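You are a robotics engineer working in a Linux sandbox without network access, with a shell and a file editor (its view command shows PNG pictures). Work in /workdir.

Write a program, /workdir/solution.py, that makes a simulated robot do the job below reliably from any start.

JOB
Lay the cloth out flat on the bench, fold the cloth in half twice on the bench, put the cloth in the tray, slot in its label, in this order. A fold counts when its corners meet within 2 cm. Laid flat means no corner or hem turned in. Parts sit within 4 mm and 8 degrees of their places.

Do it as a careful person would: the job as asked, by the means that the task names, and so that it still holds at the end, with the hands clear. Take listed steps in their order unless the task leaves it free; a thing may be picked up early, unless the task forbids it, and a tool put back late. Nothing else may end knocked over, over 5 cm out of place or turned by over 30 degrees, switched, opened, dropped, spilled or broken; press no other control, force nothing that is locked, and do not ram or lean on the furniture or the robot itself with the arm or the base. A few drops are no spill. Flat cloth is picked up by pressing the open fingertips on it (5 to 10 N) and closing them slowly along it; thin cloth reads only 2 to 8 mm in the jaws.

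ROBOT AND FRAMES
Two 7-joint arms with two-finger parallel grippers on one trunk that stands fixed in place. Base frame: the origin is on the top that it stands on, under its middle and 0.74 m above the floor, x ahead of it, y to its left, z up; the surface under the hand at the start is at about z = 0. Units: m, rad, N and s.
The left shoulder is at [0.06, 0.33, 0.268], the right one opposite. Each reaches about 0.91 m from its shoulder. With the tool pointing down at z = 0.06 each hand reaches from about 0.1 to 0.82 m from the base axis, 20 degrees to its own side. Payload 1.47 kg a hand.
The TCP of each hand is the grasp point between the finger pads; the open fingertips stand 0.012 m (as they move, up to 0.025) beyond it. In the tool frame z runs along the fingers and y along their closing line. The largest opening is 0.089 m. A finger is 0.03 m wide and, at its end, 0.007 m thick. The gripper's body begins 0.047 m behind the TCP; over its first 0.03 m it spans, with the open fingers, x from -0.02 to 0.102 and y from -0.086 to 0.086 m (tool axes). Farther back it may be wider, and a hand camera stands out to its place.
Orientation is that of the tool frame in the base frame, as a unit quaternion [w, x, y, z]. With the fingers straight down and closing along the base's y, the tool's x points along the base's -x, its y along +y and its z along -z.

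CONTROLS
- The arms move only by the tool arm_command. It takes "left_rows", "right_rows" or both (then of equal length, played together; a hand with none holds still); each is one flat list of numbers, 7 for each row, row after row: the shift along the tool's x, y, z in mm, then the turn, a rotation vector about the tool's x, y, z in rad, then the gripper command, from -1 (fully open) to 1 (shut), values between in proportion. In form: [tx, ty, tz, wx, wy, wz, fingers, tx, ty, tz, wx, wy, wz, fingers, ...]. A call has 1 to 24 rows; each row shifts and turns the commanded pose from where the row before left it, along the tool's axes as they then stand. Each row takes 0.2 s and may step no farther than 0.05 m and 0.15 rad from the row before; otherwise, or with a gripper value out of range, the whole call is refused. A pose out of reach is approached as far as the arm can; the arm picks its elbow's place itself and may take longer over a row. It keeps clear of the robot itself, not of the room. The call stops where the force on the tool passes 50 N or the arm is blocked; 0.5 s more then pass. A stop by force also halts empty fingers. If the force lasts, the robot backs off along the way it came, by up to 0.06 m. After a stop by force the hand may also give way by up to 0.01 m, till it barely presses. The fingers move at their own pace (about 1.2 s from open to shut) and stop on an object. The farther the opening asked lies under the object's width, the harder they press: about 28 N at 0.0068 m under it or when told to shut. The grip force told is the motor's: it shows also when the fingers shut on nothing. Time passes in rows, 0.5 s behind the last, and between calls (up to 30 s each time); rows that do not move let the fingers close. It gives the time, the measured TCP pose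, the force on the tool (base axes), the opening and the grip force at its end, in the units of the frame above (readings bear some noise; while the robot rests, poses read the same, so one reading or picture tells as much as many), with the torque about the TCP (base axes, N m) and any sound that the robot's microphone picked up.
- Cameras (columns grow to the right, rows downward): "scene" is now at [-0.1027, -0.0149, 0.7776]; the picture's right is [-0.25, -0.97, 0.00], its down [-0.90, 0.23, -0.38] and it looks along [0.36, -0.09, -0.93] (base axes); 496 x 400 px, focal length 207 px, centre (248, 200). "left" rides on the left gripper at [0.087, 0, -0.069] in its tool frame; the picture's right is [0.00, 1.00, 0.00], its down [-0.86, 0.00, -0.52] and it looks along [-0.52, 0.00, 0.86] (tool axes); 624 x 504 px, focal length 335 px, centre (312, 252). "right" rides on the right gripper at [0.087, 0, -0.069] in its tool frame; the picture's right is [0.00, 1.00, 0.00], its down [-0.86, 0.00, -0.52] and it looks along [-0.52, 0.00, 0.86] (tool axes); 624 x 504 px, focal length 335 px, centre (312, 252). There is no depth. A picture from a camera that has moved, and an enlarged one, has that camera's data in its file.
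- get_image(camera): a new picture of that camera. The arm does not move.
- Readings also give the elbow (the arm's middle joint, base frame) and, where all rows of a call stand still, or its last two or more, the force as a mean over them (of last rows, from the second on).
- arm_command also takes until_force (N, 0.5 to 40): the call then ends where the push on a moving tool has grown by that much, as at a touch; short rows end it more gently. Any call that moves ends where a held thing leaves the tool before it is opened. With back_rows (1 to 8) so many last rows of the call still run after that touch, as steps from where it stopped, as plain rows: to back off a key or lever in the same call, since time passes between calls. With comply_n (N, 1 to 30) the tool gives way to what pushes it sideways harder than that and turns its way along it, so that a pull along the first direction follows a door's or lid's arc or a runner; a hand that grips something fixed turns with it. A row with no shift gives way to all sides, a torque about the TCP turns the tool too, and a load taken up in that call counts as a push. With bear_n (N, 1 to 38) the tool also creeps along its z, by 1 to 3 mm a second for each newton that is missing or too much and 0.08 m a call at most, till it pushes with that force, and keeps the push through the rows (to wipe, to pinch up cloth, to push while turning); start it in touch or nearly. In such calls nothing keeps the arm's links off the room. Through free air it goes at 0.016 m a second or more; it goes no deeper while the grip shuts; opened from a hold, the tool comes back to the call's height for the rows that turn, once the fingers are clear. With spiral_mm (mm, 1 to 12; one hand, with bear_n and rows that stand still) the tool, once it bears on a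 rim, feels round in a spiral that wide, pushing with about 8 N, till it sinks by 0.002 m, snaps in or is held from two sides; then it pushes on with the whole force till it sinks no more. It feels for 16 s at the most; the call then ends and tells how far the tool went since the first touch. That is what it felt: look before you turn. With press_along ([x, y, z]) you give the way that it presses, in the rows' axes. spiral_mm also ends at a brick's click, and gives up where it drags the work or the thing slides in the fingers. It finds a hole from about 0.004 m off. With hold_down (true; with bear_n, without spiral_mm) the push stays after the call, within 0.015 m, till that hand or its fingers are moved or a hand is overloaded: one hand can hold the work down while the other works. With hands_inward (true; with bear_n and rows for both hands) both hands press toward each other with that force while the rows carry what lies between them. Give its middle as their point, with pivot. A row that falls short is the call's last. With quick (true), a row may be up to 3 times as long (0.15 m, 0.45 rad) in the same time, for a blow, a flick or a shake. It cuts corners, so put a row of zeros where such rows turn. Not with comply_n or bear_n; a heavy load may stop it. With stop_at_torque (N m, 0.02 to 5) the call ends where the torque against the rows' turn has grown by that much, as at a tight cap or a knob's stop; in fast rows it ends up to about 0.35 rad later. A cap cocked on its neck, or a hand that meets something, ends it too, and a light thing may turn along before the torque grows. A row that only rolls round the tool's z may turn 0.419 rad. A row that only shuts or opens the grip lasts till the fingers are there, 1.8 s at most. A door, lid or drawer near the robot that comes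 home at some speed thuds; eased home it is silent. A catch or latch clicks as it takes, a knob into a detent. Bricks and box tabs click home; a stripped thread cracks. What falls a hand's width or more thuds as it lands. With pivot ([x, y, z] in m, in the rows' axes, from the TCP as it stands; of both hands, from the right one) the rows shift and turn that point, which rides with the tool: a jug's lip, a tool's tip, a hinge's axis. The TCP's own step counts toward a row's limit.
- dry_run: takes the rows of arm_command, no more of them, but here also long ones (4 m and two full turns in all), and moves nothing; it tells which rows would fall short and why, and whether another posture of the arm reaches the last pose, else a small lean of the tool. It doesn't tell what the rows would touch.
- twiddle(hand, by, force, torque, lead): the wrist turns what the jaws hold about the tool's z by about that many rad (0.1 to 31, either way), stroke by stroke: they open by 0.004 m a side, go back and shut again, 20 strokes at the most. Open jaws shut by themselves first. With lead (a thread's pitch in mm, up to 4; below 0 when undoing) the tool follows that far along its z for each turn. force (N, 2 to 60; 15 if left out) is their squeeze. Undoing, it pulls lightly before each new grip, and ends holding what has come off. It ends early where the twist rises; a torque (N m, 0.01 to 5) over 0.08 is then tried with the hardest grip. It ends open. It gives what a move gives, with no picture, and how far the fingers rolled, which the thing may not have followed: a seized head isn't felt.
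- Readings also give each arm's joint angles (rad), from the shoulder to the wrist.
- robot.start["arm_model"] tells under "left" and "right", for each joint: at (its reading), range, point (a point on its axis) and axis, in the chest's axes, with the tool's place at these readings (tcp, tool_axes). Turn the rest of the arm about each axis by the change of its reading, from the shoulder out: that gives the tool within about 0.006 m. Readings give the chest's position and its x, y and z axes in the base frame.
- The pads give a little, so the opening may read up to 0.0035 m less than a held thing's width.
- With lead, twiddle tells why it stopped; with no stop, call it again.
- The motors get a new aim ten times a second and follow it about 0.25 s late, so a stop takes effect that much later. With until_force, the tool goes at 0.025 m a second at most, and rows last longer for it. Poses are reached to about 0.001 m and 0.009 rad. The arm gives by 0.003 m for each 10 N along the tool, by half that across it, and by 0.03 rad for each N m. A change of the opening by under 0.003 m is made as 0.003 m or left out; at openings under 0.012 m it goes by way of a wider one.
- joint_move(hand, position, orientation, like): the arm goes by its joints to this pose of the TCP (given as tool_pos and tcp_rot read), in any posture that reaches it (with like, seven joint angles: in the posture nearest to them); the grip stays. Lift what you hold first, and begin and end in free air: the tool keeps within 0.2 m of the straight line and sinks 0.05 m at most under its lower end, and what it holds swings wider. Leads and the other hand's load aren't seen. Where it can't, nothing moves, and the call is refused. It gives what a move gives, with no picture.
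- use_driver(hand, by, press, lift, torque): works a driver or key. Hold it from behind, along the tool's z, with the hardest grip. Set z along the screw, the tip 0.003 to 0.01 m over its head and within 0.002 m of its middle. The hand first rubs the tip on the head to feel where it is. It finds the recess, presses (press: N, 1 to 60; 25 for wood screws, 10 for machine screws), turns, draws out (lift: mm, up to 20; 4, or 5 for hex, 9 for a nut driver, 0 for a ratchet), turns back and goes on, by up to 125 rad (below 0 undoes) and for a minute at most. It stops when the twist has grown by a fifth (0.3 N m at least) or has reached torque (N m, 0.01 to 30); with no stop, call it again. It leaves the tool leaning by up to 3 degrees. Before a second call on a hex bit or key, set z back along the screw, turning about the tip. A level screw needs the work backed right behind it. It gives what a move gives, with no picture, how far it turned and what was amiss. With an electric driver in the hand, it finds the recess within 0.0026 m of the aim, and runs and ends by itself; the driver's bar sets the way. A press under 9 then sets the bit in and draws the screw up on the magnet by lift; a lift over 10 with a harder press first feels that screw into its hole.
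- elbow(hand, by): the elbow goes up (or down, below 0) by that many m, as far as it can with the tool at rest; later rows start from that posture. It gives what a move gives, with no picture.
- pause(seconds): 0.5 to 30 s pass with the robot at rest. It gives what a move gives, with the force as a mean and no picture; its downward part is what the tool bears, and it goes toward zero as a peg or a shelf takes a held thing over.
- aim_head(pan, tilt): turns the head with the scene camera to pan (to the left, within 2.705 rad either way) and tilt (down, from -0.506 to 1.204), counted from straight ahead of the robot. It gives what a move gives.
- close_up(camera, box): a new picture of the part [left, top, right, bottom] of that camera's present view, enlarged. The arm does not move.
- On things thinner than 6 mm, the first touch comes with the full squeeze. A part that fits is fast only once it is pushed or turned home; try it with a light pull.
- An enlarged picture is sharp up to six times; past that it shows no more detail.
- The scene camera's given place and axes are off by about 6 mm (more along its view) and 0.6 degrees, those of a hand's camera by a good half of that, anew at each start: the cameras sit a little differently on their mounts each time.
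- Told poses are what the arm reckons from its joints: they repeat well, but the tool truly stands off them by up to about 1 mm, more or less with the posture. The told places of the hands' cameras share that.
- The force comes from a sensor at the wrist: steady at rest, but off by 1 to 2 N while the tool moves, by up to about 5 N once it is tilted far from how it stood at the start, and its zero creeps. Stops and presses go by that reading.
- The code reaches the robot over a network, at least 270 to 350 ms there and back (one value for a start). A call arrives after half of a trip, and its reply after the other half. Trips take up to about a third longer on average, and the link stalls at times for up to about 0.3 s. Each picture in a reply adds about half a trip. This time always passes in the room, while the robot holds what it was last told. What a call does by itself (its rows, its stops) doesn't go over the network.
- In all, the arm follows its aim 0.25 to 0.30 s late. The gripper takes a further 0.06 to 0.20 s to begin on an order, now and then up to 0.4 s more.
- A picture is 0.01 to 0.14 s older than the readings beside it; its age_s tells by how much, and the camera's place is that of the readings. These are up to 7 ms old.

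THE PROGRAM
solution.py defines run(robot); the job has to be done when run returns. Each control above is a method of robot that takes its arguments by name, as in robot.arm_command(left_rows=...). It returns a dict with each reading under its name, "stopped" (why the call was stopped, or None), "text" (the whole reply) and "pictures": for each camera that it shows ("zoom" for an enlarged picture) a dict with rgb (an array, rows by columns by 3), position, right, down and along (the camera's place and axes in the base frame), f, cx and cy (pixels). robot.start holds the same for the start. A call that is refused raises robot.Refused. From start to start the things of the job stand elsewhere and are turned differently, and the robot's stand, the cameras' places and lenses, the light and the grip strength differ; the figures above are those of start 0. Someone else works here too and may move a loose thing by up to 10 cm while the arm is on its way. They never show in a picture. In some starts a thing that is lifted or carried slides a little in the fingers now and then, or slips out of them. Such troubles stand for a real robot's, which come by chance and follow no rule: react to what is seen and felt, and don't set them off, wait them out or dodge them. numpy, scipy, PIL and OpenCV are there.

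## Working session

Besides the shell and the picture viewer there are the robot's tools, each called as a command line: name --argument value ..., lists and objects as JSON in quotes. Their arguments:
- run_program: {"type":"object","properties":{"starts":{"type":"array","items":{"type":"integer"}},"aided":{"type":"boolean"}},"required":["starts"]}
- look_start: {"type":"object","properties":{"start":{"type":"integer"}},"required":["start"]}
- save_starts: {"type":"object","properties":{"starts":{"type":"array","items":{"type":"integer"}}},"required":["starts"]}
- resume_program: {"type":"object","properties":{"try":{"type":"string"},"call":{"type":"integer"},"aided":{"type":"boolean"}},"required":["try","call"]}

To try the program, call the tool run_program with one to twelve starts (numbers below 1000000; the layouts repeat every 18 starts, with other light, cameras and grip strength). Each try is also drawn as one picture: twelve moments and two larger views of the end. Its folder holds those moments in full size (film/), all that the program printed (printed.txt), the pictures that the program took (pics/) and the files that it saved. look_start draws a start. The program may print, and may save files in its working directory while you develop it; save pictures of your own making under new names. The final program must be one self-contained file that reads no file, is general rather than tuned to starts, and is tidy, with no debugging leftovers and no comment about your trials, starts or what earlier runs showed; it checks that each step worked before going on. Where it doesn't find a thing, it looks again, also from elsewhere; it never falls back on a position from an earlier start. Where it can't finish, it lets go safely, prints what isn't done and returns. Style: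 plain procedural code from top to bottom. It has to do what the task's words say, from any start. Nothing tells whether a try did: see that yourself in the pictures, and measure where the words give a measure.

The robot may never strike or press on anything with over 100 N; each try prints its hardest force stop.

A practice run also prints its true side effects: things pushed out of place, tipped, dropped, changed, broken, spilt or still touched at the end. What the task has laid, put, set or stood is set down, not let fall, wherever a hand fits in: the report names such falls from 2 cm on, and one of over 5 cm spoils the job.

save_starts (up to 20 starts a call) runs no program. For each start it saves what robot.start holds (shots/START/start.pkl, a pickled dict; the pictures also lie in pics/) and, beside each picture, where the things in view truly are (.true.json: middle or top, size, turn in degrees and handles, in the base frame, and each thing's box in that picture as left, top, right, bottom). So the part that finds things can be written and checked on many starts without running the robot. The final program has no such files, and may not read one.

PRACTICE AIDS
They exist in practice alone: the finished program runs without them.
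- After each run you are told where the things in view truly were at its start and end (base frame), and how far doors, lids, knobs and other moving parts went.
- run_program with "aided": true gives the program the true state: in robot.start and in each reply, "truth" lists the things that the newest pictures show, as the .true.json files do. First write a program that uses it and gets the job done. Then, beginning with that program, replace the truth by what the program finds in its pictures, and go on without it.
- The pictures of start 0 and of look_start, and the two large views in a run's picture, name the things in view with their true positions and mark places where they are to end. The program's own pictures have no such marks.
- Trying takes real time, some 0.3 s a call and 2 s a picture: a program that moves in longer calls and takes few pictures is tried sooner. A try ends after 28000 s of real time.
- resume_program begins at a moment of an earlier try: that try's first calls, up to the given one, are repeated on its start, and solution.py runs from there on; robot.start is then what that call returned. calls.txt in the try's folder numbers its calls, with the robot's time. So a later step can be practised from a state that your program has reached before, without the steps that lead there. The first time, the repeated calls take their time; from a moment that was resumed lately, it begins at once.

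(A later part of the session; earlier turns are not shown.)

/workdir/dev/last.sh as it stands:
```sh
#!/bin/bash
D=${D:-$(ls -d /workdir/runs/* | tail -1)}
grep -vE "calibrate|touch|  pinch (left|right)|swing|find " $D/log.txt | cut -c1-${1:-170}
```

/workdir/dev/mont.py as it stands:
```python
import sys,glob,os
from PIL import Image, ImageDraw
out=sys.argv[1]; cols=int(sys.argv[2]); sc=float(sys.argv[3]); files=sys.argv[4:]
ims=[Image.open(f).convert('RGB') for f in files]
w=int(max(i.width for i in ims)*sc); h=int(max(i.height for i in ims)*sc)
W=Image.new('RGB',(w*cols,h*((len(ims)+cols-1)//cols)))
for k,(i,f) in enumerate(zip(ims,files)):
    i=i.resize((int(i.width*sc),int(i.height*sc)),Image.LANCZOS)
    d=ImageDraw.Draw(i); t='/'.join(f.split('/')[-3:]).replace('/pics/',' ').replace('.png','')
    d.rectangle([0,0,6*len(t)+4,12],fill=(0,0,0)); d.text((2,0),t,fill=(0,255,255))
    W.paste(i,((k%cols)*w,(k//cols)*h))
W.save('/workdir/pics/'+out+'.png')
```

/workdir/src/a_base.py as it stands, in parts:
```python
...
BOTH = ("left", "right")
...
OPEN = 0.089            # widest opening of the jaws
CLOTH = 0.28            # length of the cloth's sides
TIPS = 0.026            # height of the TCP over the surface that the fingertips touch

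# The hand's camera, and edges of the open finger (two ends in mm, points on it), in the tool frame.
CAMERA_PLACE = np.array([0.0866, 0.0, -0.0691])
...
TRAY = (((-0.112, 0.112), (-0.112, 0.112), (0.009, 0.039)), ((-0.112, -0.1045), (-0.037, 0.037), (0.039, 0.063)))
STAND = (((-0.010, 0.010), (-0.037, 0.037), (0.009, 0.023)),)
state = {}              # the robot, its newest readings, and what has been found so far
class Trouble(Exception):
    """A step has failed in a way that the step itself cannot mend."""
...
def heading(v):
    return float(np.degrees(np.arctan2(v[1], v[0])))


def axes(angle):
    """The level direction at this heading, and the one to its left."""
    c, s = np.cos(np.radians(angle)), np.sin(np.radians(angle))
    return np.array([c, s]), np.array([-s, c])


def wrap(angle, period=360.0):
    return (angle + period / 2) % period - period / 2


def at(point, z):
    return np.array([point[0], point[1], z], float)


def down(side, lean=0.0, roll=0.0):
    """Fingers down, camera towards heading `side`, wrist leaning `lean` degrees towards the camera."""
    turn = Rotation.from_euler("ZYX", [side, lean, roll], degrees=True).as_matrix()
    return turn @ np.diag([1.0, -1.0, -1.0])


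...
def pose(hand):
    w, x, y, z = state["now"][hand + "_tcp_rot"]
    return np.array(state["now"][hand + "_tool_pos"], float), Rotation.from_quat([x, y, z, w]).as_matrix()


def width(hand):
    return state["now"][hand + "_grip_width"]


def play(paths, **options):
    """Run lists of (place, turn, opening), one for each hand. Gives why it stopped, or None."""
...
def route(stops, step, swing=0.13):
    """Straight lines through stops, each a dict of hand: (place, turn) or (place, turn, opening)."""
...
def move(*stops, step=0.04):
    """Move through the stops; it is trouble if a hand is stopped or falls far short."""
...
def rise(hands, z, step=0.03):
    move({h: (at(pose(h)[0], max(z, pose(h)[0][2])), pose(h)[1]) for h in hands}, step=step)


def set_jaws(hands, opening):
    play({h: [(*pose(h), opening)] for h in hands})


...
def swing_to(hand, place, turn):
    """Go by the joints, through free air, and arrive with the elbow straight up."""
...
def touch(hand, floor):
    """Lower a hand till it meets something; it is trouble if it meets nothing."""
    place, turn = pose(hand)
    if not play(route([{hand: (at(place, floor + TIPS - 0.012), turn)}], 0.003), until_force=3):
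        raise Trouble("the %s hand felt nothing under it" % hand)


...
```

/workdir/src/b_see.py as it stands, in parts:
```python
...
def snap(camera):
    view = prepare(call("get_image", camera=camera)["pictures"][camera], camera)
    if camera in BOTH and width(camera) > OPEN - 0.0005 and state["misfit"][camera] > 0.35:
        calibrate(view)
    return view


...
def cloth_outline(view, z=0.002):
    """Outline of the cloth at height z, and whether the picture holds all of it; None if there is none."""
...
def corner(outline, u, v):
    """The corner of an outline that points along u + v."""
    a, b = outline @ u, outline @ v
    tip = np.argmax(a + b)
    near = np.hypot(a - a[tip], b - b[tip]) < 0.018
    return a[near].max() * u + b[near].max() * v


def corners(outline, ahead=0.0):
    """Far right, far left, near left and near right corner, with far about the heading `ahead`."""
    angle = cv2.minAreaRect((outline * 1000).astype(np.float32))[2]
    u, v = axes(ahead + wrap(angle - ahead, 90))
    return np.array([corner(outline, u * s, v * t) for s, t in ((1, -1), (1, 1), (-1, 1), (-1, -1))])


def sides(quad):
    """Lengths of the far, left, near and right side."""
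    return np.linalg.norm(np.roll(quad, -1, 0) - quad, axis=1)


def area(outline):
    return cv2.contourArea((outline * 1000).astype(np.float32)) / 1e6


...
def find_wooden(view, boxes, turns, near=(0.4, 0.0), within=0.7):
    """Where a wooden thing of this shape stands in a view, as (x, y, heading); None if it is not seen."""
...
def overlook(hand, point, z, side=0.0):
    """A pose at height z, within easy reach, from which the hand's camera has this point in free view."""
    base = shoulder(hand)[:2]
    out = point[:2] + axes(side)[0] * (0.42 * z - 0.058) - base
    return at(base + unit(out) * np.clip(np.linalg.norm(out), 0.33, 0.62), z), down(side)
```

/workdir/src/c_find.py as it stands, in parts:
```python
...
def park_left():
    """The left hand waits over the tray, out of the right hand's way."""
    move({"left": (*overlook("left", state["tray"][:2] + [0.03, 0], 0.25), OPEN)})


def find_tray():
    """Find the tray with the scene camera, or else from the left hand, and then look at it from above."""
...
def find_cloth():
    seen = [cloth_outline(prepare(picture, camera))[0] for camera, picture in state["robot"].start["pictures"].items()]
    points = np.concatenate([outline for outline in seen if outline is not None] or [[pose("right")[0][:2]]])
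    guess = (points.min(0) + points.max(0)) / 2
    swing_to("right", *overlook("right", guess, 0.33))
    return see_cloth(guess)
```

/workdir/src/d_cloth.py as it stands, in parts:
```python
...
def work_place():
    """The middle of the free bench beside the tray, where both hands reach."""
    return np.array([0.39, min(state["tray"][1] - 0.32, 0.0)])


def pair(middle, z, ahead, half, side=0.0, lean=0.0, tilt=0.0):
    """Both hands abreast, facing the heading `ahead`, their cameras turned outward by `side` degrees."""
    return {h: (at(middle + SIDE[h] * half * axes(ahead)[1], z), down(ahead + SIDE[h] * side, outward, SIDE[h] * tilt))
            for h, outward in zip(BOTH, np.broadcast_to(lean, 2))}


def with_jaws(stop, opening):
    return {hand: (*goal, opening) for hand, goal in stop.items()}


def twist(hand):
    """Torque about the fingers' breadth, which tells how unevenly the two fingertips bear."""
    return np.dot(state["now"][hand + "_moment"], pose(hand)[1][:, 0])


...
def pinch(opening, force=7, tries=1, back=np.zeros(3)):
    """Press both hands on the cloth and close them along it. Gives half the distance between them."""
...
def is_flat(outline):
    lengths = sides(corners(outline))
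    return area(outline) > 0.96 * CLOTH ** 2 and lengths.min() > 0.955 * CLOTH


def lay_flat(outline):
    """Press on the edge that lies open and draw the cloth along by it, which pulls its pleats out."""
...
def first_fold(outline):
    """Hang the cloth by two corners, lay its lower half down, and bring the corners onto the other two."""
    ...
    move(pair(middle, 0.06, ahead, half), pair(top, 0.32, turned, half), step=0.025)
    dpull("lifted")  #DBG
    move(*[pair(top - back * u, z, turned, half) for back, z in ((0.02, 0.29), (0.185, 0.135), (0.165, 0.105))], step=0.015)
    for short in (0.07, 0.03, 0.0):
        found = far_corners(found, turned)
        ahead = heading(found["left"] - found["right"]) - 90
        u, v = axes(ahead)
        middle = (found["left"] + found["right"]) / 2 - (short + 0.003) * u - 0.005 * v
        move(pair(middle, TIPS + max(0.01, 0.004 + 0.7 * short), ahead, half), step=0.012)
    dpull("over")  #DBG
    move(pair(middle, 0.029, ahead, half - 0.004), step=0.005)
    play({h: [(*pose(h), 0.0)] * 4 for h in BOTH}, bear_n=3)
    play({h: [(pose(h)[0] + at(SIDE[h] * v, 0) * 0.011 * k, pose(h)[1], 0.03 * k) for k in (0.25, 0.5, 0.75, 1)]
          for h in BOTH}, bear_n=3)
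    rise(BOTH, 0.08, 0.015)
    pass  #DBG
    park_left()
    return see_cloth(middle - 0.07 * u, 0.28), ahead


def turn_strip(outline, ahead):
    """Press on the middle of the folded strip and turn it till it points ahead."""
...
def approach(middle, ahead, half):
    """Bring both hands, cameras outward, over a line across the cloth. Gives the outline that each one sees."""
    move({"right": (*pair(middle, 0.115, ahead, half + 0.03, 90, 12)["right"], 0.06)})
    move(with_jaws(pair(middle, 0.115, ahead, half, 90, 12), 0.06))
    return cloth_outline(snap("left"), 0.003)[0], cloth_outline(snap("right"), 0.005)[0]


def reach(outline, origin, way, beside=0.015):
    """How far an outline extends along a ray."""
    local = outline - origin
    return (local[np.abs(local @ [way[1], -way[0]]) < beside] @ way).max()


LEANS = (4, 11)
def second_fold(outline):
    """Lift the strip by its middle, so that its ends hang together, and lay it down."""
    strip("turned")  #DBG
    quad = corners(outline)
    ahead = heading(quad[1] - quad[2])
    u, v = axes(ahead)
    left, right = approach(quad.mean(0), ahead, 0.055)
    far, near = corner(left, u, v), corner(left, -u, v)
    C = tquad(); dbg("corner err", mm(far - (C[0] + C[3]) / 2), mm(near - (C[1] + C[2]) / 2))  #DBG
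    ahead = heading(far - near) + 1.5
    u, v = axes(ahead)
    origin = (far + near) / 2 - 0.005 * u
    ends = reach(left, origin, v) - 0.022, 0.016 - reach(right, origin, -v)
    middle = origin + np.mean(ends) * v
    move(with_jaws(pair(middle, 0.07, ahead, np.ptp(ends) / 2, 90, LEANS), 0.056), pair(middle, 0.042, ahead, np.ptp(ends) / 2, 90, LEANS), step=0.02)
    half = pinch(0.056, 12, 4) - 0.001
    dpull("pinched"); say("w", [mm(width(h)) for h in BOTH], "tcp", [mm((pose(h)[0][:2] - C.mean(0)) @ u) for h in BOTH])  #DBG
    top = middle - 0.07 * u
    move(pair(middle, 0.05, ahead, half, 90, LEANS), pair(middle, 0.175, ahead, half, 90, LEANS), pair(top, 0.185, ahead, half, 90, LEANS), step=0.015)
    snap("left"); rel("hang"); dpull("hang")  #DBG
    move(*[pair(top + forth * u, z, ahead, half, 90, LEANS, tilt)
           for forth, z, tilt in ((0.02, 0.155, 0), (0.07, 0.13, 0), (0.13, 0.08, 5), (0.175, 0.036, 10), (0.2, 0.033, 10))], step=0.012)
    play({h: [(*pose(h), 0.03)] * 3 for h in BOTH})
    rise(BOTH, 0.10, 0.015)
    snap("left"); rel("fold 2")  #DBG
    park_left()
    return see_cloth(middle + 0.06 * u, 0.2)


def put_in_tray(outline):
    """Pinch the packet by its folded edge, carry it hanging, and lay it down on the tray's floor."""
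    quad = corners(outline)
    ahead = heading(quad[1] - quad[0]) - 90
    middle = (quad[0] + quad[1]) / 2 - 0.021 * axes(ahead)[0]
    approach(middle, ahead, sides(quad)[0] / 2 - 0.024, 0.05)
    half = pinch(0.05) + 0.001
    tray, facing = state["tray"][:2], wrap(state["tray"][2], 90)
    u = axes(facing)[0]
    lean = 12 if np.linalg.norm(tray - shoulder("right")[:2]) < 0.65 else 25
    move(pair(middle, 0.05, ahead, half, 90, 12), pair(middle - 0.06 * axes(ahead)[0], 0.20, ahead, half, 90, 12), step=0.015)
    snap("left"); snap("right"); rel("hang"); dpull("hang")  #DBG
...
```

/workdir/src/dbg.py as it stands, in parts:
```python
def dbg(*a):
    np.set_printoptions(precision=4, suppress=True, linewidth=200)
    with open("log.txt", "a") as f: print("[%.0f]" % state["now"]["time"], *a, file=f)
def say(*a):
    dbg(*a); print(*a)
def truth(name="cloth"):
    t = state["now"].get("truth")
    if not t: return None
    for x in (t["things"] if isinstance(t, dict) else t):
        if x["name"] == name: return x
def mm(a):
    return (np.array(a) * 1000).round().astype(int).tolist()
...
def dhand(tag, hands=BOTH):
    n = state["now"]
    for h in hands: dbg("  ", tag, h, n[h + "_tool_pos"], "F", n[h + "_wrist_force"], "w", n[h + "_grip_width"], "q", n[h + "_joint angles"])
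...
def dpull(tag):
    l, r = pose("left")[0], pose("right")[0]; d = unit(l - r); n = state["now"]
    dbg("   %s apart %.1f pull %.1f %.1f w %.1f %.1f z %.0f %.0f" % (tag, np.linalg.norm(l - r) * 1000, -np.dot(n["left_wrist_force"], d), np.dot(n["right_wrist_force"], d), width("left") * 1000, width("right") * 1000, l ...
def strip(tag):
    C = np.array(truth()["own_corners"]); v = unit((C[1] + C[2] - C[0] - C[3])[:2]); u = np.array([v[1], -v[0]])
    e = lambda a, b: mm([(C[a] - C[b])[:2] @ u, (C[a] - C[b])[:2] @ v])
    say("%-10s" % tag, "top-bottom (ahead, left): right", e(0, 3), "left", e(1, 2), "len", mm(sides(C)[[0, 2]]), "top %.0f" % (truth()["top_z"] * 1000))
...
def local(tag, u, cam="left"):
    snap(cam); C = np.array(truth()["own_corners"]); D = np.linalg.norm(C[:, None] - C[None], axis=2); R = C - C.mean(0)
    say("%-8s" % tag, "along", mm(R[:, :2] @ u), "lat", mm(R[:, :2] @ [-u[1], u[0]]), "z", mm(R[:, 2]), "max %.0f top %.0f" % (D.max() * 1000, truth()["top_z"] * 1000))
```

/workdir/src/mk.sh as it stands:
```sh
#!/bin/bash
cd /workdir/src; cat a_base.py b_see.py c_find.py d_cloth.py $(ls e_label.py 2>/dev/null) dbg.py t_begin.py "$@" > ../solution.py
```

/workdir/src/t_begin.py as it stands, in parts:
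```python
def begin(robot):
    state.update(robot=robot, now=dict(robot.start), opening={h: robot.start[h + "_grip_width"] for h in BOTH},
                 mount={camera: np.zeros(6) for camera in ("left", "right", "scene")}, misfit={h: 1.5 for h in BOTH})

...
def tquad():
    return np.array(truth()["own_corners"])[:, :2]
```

```bash
cd /workdir; D=$(ls -d runs/031*); python3 dev/mont.py m 3 0.8 $D/pics/003_left.png $D/pics/007_left.png $D/pics/013_left.png $D/pics/014_zoom.png $D/pics/022_left.png $(ls $D/pics/*left.png | tail -1)
```

```text
(no output)
```

View /workdir/pics/m.png

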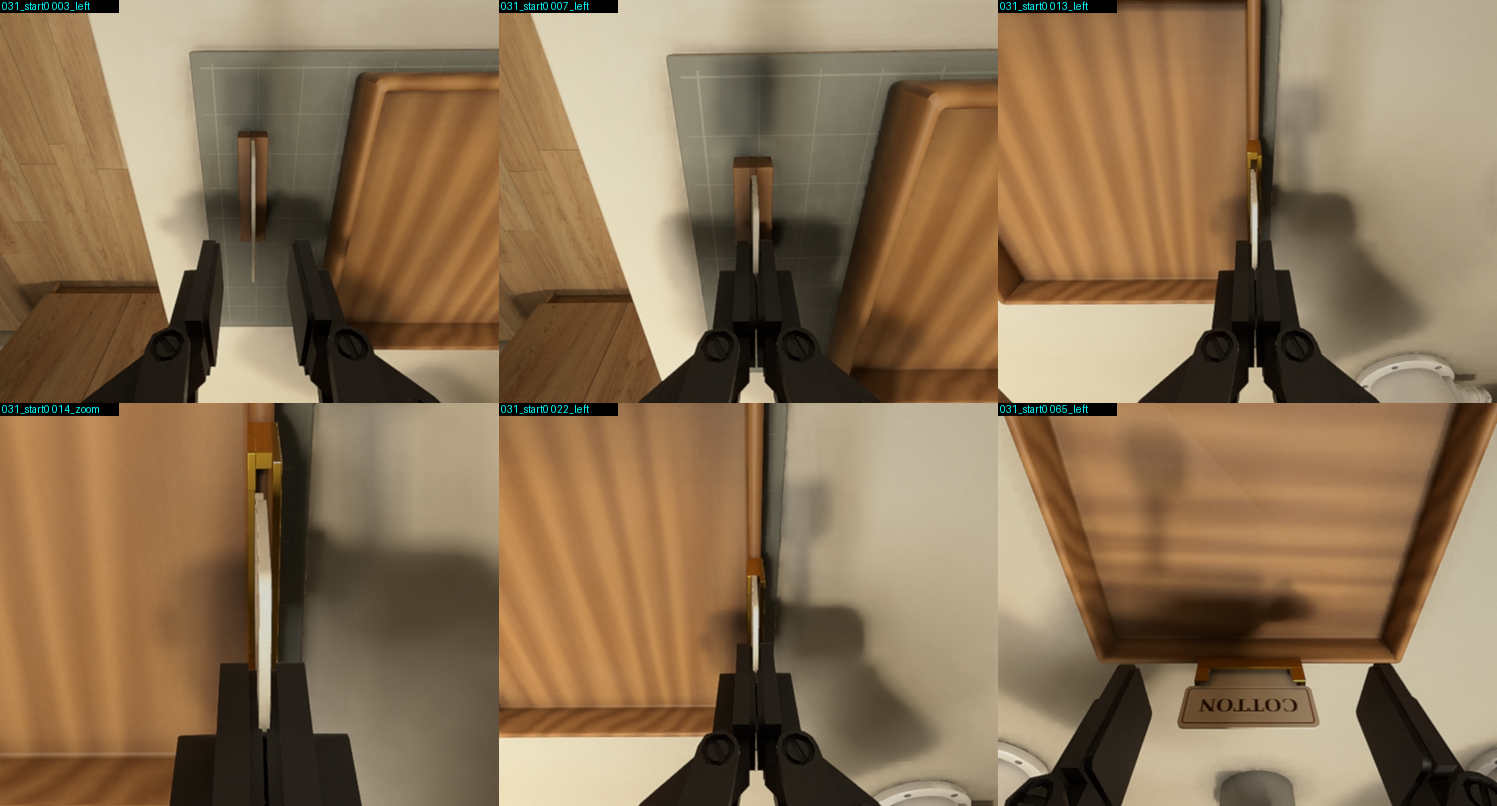

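```bash
cd /workdir/src; cp d_cloth.py old_d_cloth.txt; python3 - <<'E'
s=open('d_cloth.py').read()
i=s.index('LEANS = (4, 11)')
s=s[:i]+'''def second_fold(outline):
    """Lift the strip by its middle, so that its ends hang together, and lay it down."""
    strip("turned")  #DBG
    quad = corners(outline)
    ahead = heading(quad[1] - quad[2])
    u, v = axes(ahead)
    left, right = approach(quad.mean(0), ahead, 0.055)
    far, near = corner(left, u, v), corner(left, -u, v)
    ahead = heading(far - near)
    u, v = axes(ahead)
    origin = (far + near) / 2
    C = tquad(); mid = (C[0] + C[1]) / 2; cr = (corner(right, u, -v) + corner(right, -u, -v)) / 2  #DBG
    ends = reach(left, origin, v) - 0.022, 0.016 - reach(right, origin, -v)
    middle, half, leans = origin + np.mean(ends) * v, np.ptp(ends) / 2, (4, 11)
    move(with_jaws(pair(middle, 0.07, ahead, half, 90, leans), 0.056), pair(middle, 0.042, ahead, half, 90, leans), step=0.02)
    half = pinch(0.056, 12, 4) - 0.001
    say("aim", mm((origin - mid) @ u), "crease mid", mm((cr - origin) @ u), "tcp", [mm((pose(h)[0][:2] - origin) @ u) for h in BOTH], "w", [mm(width(h)) for h in BOTH])  #DBG
    move(pair(middle, 0.05, ahead, half, 90, leans), pair(middle, 0.185, ahead, half, 90, leans), step=0.015)
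    local("hang", u)  #DBG
    u = axes(LANDING)[0]
    start = np.array([0.41, min(state["tray"][1] - 0.27, -0.10)]) - 0.18 * u
    move(*[pair(middle + (start - middle) * share, 0.185 - 0.025 * share, ahead + (LANDING - ahead) * share, half, 90, (8, 14), tilt)
           for share, tilt in ((0.2, 30), (0.6, 65), (1.0, 70))], step=0.015)
    dpull("rolled"); dhand("rolled")  #DBG
    move(*[pair(start + forth * u, z, LANDING, half, 90, (8, 14), tilt)
           for forth, z, tilt in ((0.02, 0.13, 70), (0.11, 0.085, 70), (0.15, 0.06, 52), (0.18, 0.043, 40))], step=0.012)
    play({h: [(*pose(h), 0.016)] * 3 for h in BOTH})
    move(*[pair(start + 0.205 * u, z, LANDING, half, 90, (8, 14), 40) for z in (0.063, 0.14)], step=0.015)
    local("fold 2", u); dhand("released")  #DBG
    swing_to("right", *overlook("right", work_place() - [0.0, 0.22], 0.28))
    return start + 0.115 * u


def put_in_tray(place):
    """Scoop the packet up by its fold, and draw it over the rim, low, so that its layers stay together."""
    swing_to("left", *overlook("left", place, 0.16))
    set_jaws(["left"], OPEN)
    outline = cloth_outline(snap("left"), 0.006)[0]
    quad = corners(outline, LANDING)
    dbg("packet", mm(sides(quad)), "%.4f" % area(outline))  #DBG
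    ahead = heading(quad[1] - quad[0]) - 90
    u = axes(ahead)[0]
    origin = (quad[0] + quad[1]) / 2 - 0.05 * u
    spot = origin + (reach(outline, origin, u) - 0.001) * u

    def trailing(point, z, way, tilt):
        return {"left": (at(point, z), down(way - 90, 0, -tilt))}

    move(with_jaws(trailing(spot, 0.07, ahead, 9), 0.026), trailing(spot, 0.045, ahead, 9), step=0.02)
    free = twist("left")  #DBG
    touch("left", 0.0)
    play({"left": [(*pose("left"), 0.026)] * 3}, bear_n=12)
    dbg("uneven %.2f" % ((twist("left") - free) / (12 * 0.013)))  #DBG
    here, turn = pose("left")
    play({"left": [(here - at(u, 0) * (0.026 - max(w, 0.008)) / 2, turn, w) for w in (0.026, 0.021, 0.016, 0.012, 0, 0, 0)]}, bear_n=12)
    local("scoop %d" % mm(width("left")), u)  #DBG
    tray, facing = state["tray"][:2], 90 + wrap(state["tray"][2], 90)
    u = axes(facing)[0]
    move(trailing(spot, 0.05, ahead, 9), *[trailing(tray + forth * u, z, facing, tilt) for forth, z, tilt in (
        (-0.15, 0.085, 30), (-0.05, 0.085, 30), (0.0, 0.075, 30), (0.06, 0.055, 15))], step=0.012)
    set_jaws(["left"], 0.022)
    rise(["left"], 0.12, 0.012)
    park_left()
    local("in tray", u)  #DBG
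'''
s=s.replace('''        move(pair(middle, TIPS + max(0.01, 0.004 + 0.7 * short), ahead, half), step=0.012)
    dpull("over")  #DBG
    move(pair(middle, 0.029, ahead, half - 0.004), step=0.005)''','''        move(pair(middle, TIPS + max(0.01, 0.004 + 0.7 * short), ahead - 2, half), step=0.012)
    dpull("over")  #DBG
    move(pair(middle, 0.029, ahead - 2, half - 0.004), step=0.005)''')
s=s.replace('''    pass  #DBG
''','''    snap("right"); strip("fold 1")  #DBG
''')
open('d_cloth.py','w').write(s)
s=open('a_base.py').read()
s=s.replace('''TIPS = 0.026            # height of the TCP over the surface that the fingertips touch
''','''TIPS = 0.026            # height of the TCP over the surface that the fingertips touch
LANDING = 65            # heading along which the cloth is laid down after its second fold
''')
open('a_base.py','w').write(s)
E
cat > e_label.py <<'E'


# ---------------------------------------------------------------- the label

def card_grip(along):
    """The jaws close across a card that lies along this heading; the wrist leans away from the wall behind."""
    return down(-90 + wrap(along - 90, 180), -25)


def take_label():
    """Draw the card out of its stand. Gives where its foot is in the tool's frame."""
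    u = axes(state["tray"][2])[0]
    near = state["tray"][:2] + 0.17 * u
    move({"left": (at(near - 0.087 * u, 0.25), down(state["tray"][2]), OPEN)})
    view = snap("left")
    stand, tray = find_wooden(view, STAND, 2, near, 0.15), find_wooden(view, TRAY, 4)
    if stand is None or tray is None:
        raise Trouble("the label's stand was not found")
    state["tray"] = tray
    say("stand", mm(stand[:2] - truth("label card")["centre"][:2]), "tray", mm(tray[:2] - truth("tray")["top"][:2]), "%.1f %.1f" % (wrap(stand[2], 180), wrap(tray[2])))  #DBG
    turn = card_grip(stand[2] + 90)
    move({"left": (at(stand, 0.125), turn, 0.05)})
    again = find_wooden(snap("left"), STAND, 2, stand[:2], 0.12)
    say("again", again is not None and (mm(again[:2] - truth("label card")["centre"][:2]), "%.1f" % wrap(again[2], 180)))  #DBG
    if again is not None:
        across = axes(again[2])[0]
        stand = np.r_[stand[:2] + ((again - stand)[:2] @ across) * across, again[2]]
    turn, grip = card_grip(stand[2] + 90), stand[:2] + 0.008 * axes(wrap(stand[2], 180))[1]
    move({"left": (at(grip, 0.11), turn, 0.03)}, {"left": (at(grip, 0.07), turn)}, step=0.015)
    set_jaws(["left"], 0.0)
    here, turn = pose("left")
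    rise(["left"], 0.135, 0.012)
    if width("left") < 0.0007:
        raise Trouble("the label was not gripped")
    return turn.T @ (at(stand, 0.009) - here)


def slot_label(foot):
    """Feel for the holder's back plate, then for the ends of its slot, and slide the card home."""
    tray = state["tray"]
    u, v = axes(tray[2])
    turn = card_grip(tray[2] + 90)
    move({"left": (at(tray[:2] - 0.06 * u - 0.03 * v, 0.26), turn)})
    again = find_wooden(snap("left"), TRAY, 4)
    say("tray again", again is not None and (mm(again[:2] - truth("tray")["top"][:2]), "%.1f" % wrap(again[2])))  #DBG
    if again is not None:
        tray = np.r_[tray[:2] + ((again - tray)[:2] @ u) * u, again[2]]
    u, v = axes(tray[2])
    turn, slot = card_grip(tray[2] + 90), tray[:2] - 0.1086 * u

    def feel(across, along):
        point = slot + across * u + along * v
        move({"left": (at(point, 0.069) - turn @ foot, turn)}, step=0.03)
        play(route([{"left": (at(point, 0.033) - turn @ foot, turn)}], 0.002), until_force=4)
        height = (pose("left")[0] + pose("left")[1] @ foot)[2]
        snap("left"); say("feel", mm([across, along]), "foot", (((pose("left")[0] + pose("left")[1] @ foot)[:2] - slot) * 1000).round(1), "h %.1f" % (height * 1000), mm(truth("label card")["centre"]))  #DBG
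        if abs(height - 0.039) > 0.003:
            move({"left": (pose("left")[0] + [0, 0, 0.069 - height], turn)}, step=0.012)
        return height

    across, offsets = -0.0025, [0.0013 * k * s for k in range(1, 5) for s in (1, -1)]
    along = 0.0
    for _ in range(16):
        height = feel(across, along)
        if abs(height - 0.039) <= 0.003:
            break
        if height > 0.0625 or height < 0.036:
            across += 0.001
        elif offsets:
            along = offsets.pop(0)
    else:
        raise Trouble("the label did not go into its slot")
    set_jaws(["left"], 0.02)
    rise(["left"], 0.17, 0.015)
    park_left()
    snap("left"); say("card", mm(truth("label card")["centre"]), truth("label card")["tilt"], truth("label card")["yaw"])  #DBG
E
cat > t_all.py <<'E'

def run(robot):
    begin(robot)
    find_tray()
    outline = find_cloth()
    outline = lay_flat(outline); dbg("flat?", is_flat(outline))
    outline, ahead = first_fold(outline)
    outline = turn_strip(outline, ahead)
    put_in_tray(second_fold(outline))
    slot_label(take_label())
E
./mk.sh t_all.py
```

```text
(no output)
```

run_program --starts '[22,3]' --aided true

```text
start 22: the program crashed; ended at 179 s after 80 calls; force stops 0; side effects: none; picture: runs/096_start22/film.png
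truly, at the start (base frame, m): cloth middle [0.213, -0.71, 0.006], its own corners [[0.334, -0.832, 0.003], [0.365, -0.625, 0.005], [0.075, -0.61, 0.001], [0.068, -0.747, 0.001]], 59% lying open; bench top [0.225, -0.22, 0.0], turned 90.0 degrees; tray top [0.38, 0.01, 0.014], turned 90.0 degrees; label card middle [0.55, -0.03, 0.035], turned 90.0 degrees; tray middle [0.38, 0.01, 0.037], turned 90.0 degrees; fabric project board middle [0.42, 0.01, 0.012], turned 90.0 degrees
truly, at the end (base frame, m): cloth middle [0.4, -0.006, 0.018], its own corners [[0.32, -0.067, 0.015], [0.327, -0.062, 0.018], [0.33, -0.088, 0.015], [0.319, -0.061, 0.015]], 29% lying open; bench top [0.225, -0.22, 0.0], turned 90.0 degrees; tray top [0.38, 0.01, 0.014], turned 90.0 degrees; label card middle [0.55, -0.03, 0.035], turned 90.0 degrees; tray middle [0.38, 0.01, 0.037], turned 90.0 degrees; fabric project board middle [0.42, 0.01, 0.012], turned 90.0 degrees
fold 1     top-bottom (ahead, left): right [6, -8] left [-5, -4] len [292, 288] top 13
turned     top-bottom (ahead, left): right [6, -9] left [-4, -4] len [294, 289] top 13
aim 0 crease mid -3 tcp [2, 4] w [10, 4]
hang     along [9, -10, -7, 8] lat [5, -5, -3, 3] z [2, 6, -12, 5] max 24 top 177
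fold 2   along [1, 4, -11, 7] lat [5, -5, -8, 8] z [-1, 2, 1, -1] max 24 top 25
scoop 3  along [2, 2, -12, 8] lat [5, -6, -5, 6] z [-1, 2, 1, -1] max 23 top 26
in tray  along [3, 7, -19, 9] lat [4, -3, -6, 5] z [-1, 2, -1, -1] max 29 top 38
Traceback (most recent call last):
  File "solution.py", line 751, in run
    slot_label(take_label())
               ~~~~~~~~~~^^
  File "solution.py", line 605, in take_label
    raise Trouble("the label's stand was not found")
<run_path>.Trouble: the label's stand was not found

start 3: the program ran to its end; ended at 243 s after 111 calls; force stops 0; side effects: none; picture: runs/096_start3/film.png
truly, at the start (base frame, m): cloth middle [0.294, -0.287, 0.006], its own corners [[0.414, -0.409, 0.003], [0.447, -0.204, 0.005], [0.156, -0.186, 0.001], [0.148, -0.324, 0.001]], 60% lying open; bench top [0.225, 0.18, 0.0], turned 90.0 degrees; tray top [0.38, 0.41, 0.014], turned 90.0 degrees; label card middle [0.55, 0.37, 0.035], turned 90.0 degrees; tray middle [0.38, 0.41, 0.037], turned 90.0 degrees; fabric project board middle [0.42, 0.41, 0.012], turned 90.0 degrees
truly, at the end (base frame, m): cloth middle [0.374, 0.395, 0.019], its own corners [[0.28, 0.347, 0.015], [0.315, 0.334, 0.018], [0.316, 0.314, 0.017], [0.282, 0.347, 0.016]], 29% lying open; bench top [0.225, 0.18, 0.0], turned 90.0 degrees; tray top [0.38, 0.41, 0.014], turned 90.0 degrees; label card middle [0.271, 0.411, 0.065], turned 90.0 degrees; tray middle [0.379, 0.41, 0.037], turned 90.0 degrees; fabric project board middle [0.42, 0.41, 0.012], turned 90.0 degrees
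fold 1     top-bottom (ahead, left): right [2, -4] left [-3, -6] len [289, 291] top 13
turned     top-bottom (ahead, left): right [3, -5] left [-3, -6] len [289, 290] top 13
aim -2 crease mid 3 tcp [5, 3] w [8, 4]
hang     along [8, -6, -5, 4] lat [16, -16, -15, 15] z [5, 5, -14, 5] max 38 top 178
fold 2   along [7, 2, -14, 6] lat [20, -17, -22, 19] z [-2, 2, 1, 0] max 47 top 36
scoop 2  along [9, 1, -15, 6] lat [21, -18, -21, 18] z [-2, 2, 0, 0] max 49 top 36
in tray  along [11, -1, -22, 11] lat [19, -17, -18, 17] z [-2, 1, 1, -1] max 50 top 51
stand [-1, -1] tray [-1, 0] -0.3 -0.1
again ([0, 0], '0.9')
tray again ([-1, 1], '0.0')
feel [-2, 0] foot [-0.8 -0.3] h 64.7 [270, 411, 91]
feel [-2, 0] foot [-2.3 -0. ] h 65.1 [268, 411, 91]
feel [0, 0] foot [-1.  -0.4] h 64.7 [270, 411, 91]
feel [0, 0] foot [ 0.4 -0.1] h 39.0 [271, 411, 65]
card [271, 411, 65] 90 90.0
```

```bash
cd /workdir; grep -n get_image runs/096_start22/calls.txt | tr '\n' ' '; echo; grep -n get_image runs/096_start3/calls.txt | tr '\n' ' '; echo; D=runs/096_start22 dev/last.sh | grep -vE "seen|far corners" | cut -c1-150 | head -30;  D=runs/096_start3 dev/last.sh | grep -E "uneven|turned"
```

```text
2:2 4.7 s get_image 5:5 11.5 s get_image 12:12 31.2 s get_image 15:15 37.2 s get_image 16:16 37.7 s get_image 24:24 62.4 s get_image 25:25 63.0 s get_image 27:27 65.2 s get_image 28:28 65.6 s get_image 30:30 68.2 s get_image 31:31 68.7 s get_image 37:37 77.2 s get_image 40:40 82.4 s get_image 46:46 98.6 s get_image 49:49 106.8 s get_image 50:50 107.3 s get_image 58:58 130.6 s get_image 63:63 145.3 s get_image 67:67 153.6 s get_image 72:72 162.8 s get_image 78:78 176.7 s get_image 80:80 178.3 s get_image 
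2:2 4.4 s get_image 5:5 10.5 s get_image 12:12 28.0 s get_image 15:15 34.6 s get_image 16:16 35.1 s get_image 24:24 68.6 s get_image 25:25 69.1 s get_image 27:27 71.4 s get_image 28:28 72.1 s get_image 30:30 74.7 s get_image 31:31 75.3 s get_image 37:37 84.8 s get_image 40:40 91.0 s get_image 47:47 108.5 s get_image 50:50 116.8 s get_image 51:51 117.4 s get_image 61:61 143.1 s get_image 67:67 160.6 s get_image 71:71 168.2 s get_image 76:76 178.3 s get_image 83:83 198.7 s get_image 85:85 200.3 s get_image 87:87 204.4 s get_image 92:92 213.4 s get_image 95:95 218.5 s get_image 99:99 223.0 s get_image 103:103 227.5 s get_image 107:107 234.7 s get_image 111:111 242.4 s get_image 
[31] flat? True
[46] uneven [-0.22  0.07]
[57]    lifted apart 230.3 pull 3.6 3.8 w 2.0 2.0 z 314 314
[71]    over apart 231.9 pull 5.9 6.0 w 2.0 2.0 z 37 36
[77] fold 1     top-bottom (ahead, left): right [6, -8] left [-5, -4] len [292, 288] top 13
[98] turned     top-bottom (ahead, left): right [6, -9] left [-4, -4] len [294, 289] top 13
[117] uneven [ 0.27 -0.72]
[118] uneven [ 0.24 -0.09]
[127] aim 0 crease mid -3 tcp [2, 4] w [10, 4]
[130] short left [ 0.4127 -0.1974  0.185 ] [-0.0008  0.0038 -0.0093]
[130] hang     along [9, -10, -7, 8] lat [5, -5, -3, 3] z [2, 6, -12, 5] max 24 top 177
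[136]    rolled apart 104.1 pull -0.5 0.3 w 8.7 2.5 z 158 159
[136]    rolled left [0.2864, -0.4012, 0.1582] F [-0.7, -0.2, 0.5] w 0.0087 q [0.834, 0.848, 0.419, 1.428, 1.492, 0.593, 2.391]
[136]    rolled right [0.3808, -0.445, 0.1587] F [-0.3, 0.1, 0.1] w 0.0025 q [-0.012, 0.311, 0.232, 2.185, -0.815, 1.728, 0.878]
[145] fold 2   along [1, 4, -11, 7] lat [5, -5, -8, 8] z [-1, 2, 1, -1] max 24 top 25
[145]    released left [0.3724, -0.2158, 0.1398] F [-0.2, 0.2, -0.1] w 0.0157 q [0.826, 0.429, 0.126, 1.901, 1.018, 0.588, 2.77]
[145]    released right [0.4668, -0.2597, 0.14] F [-0.1, -0.1, -0.1] w 0.0157 q [-0.014, 0.466, 0.44, 1.77, -0.452, 1.655, 0.932]
[153] packet [99, 154, 127, 154] 0.0157
[160] uneven 1.77
[162] scoop 3  along [2, 2, -12, 8] lat [5, -6, -5, 6] z [-1, 2, 1, -1] max 23 top 26
[176] in tray  along [3, 7, -19, 9] lat [4, -3, -6, 5] z [-1, 2, -1, -1] max 29 top 38
[42] uneven [ 0.54 -0.52]
[108] turned     top-bottom (ahead, left): right [3, -5] left [-3, -6] len [289, 290] top 13
[126] uneven [ 0.72 -0.35]
[127] uneven [ 0.45 -0.42]
[129] uneven [ 0.39 -0.27]
[130] uneven [ 0.13 -0.22]
[175] uneven 2.26
```

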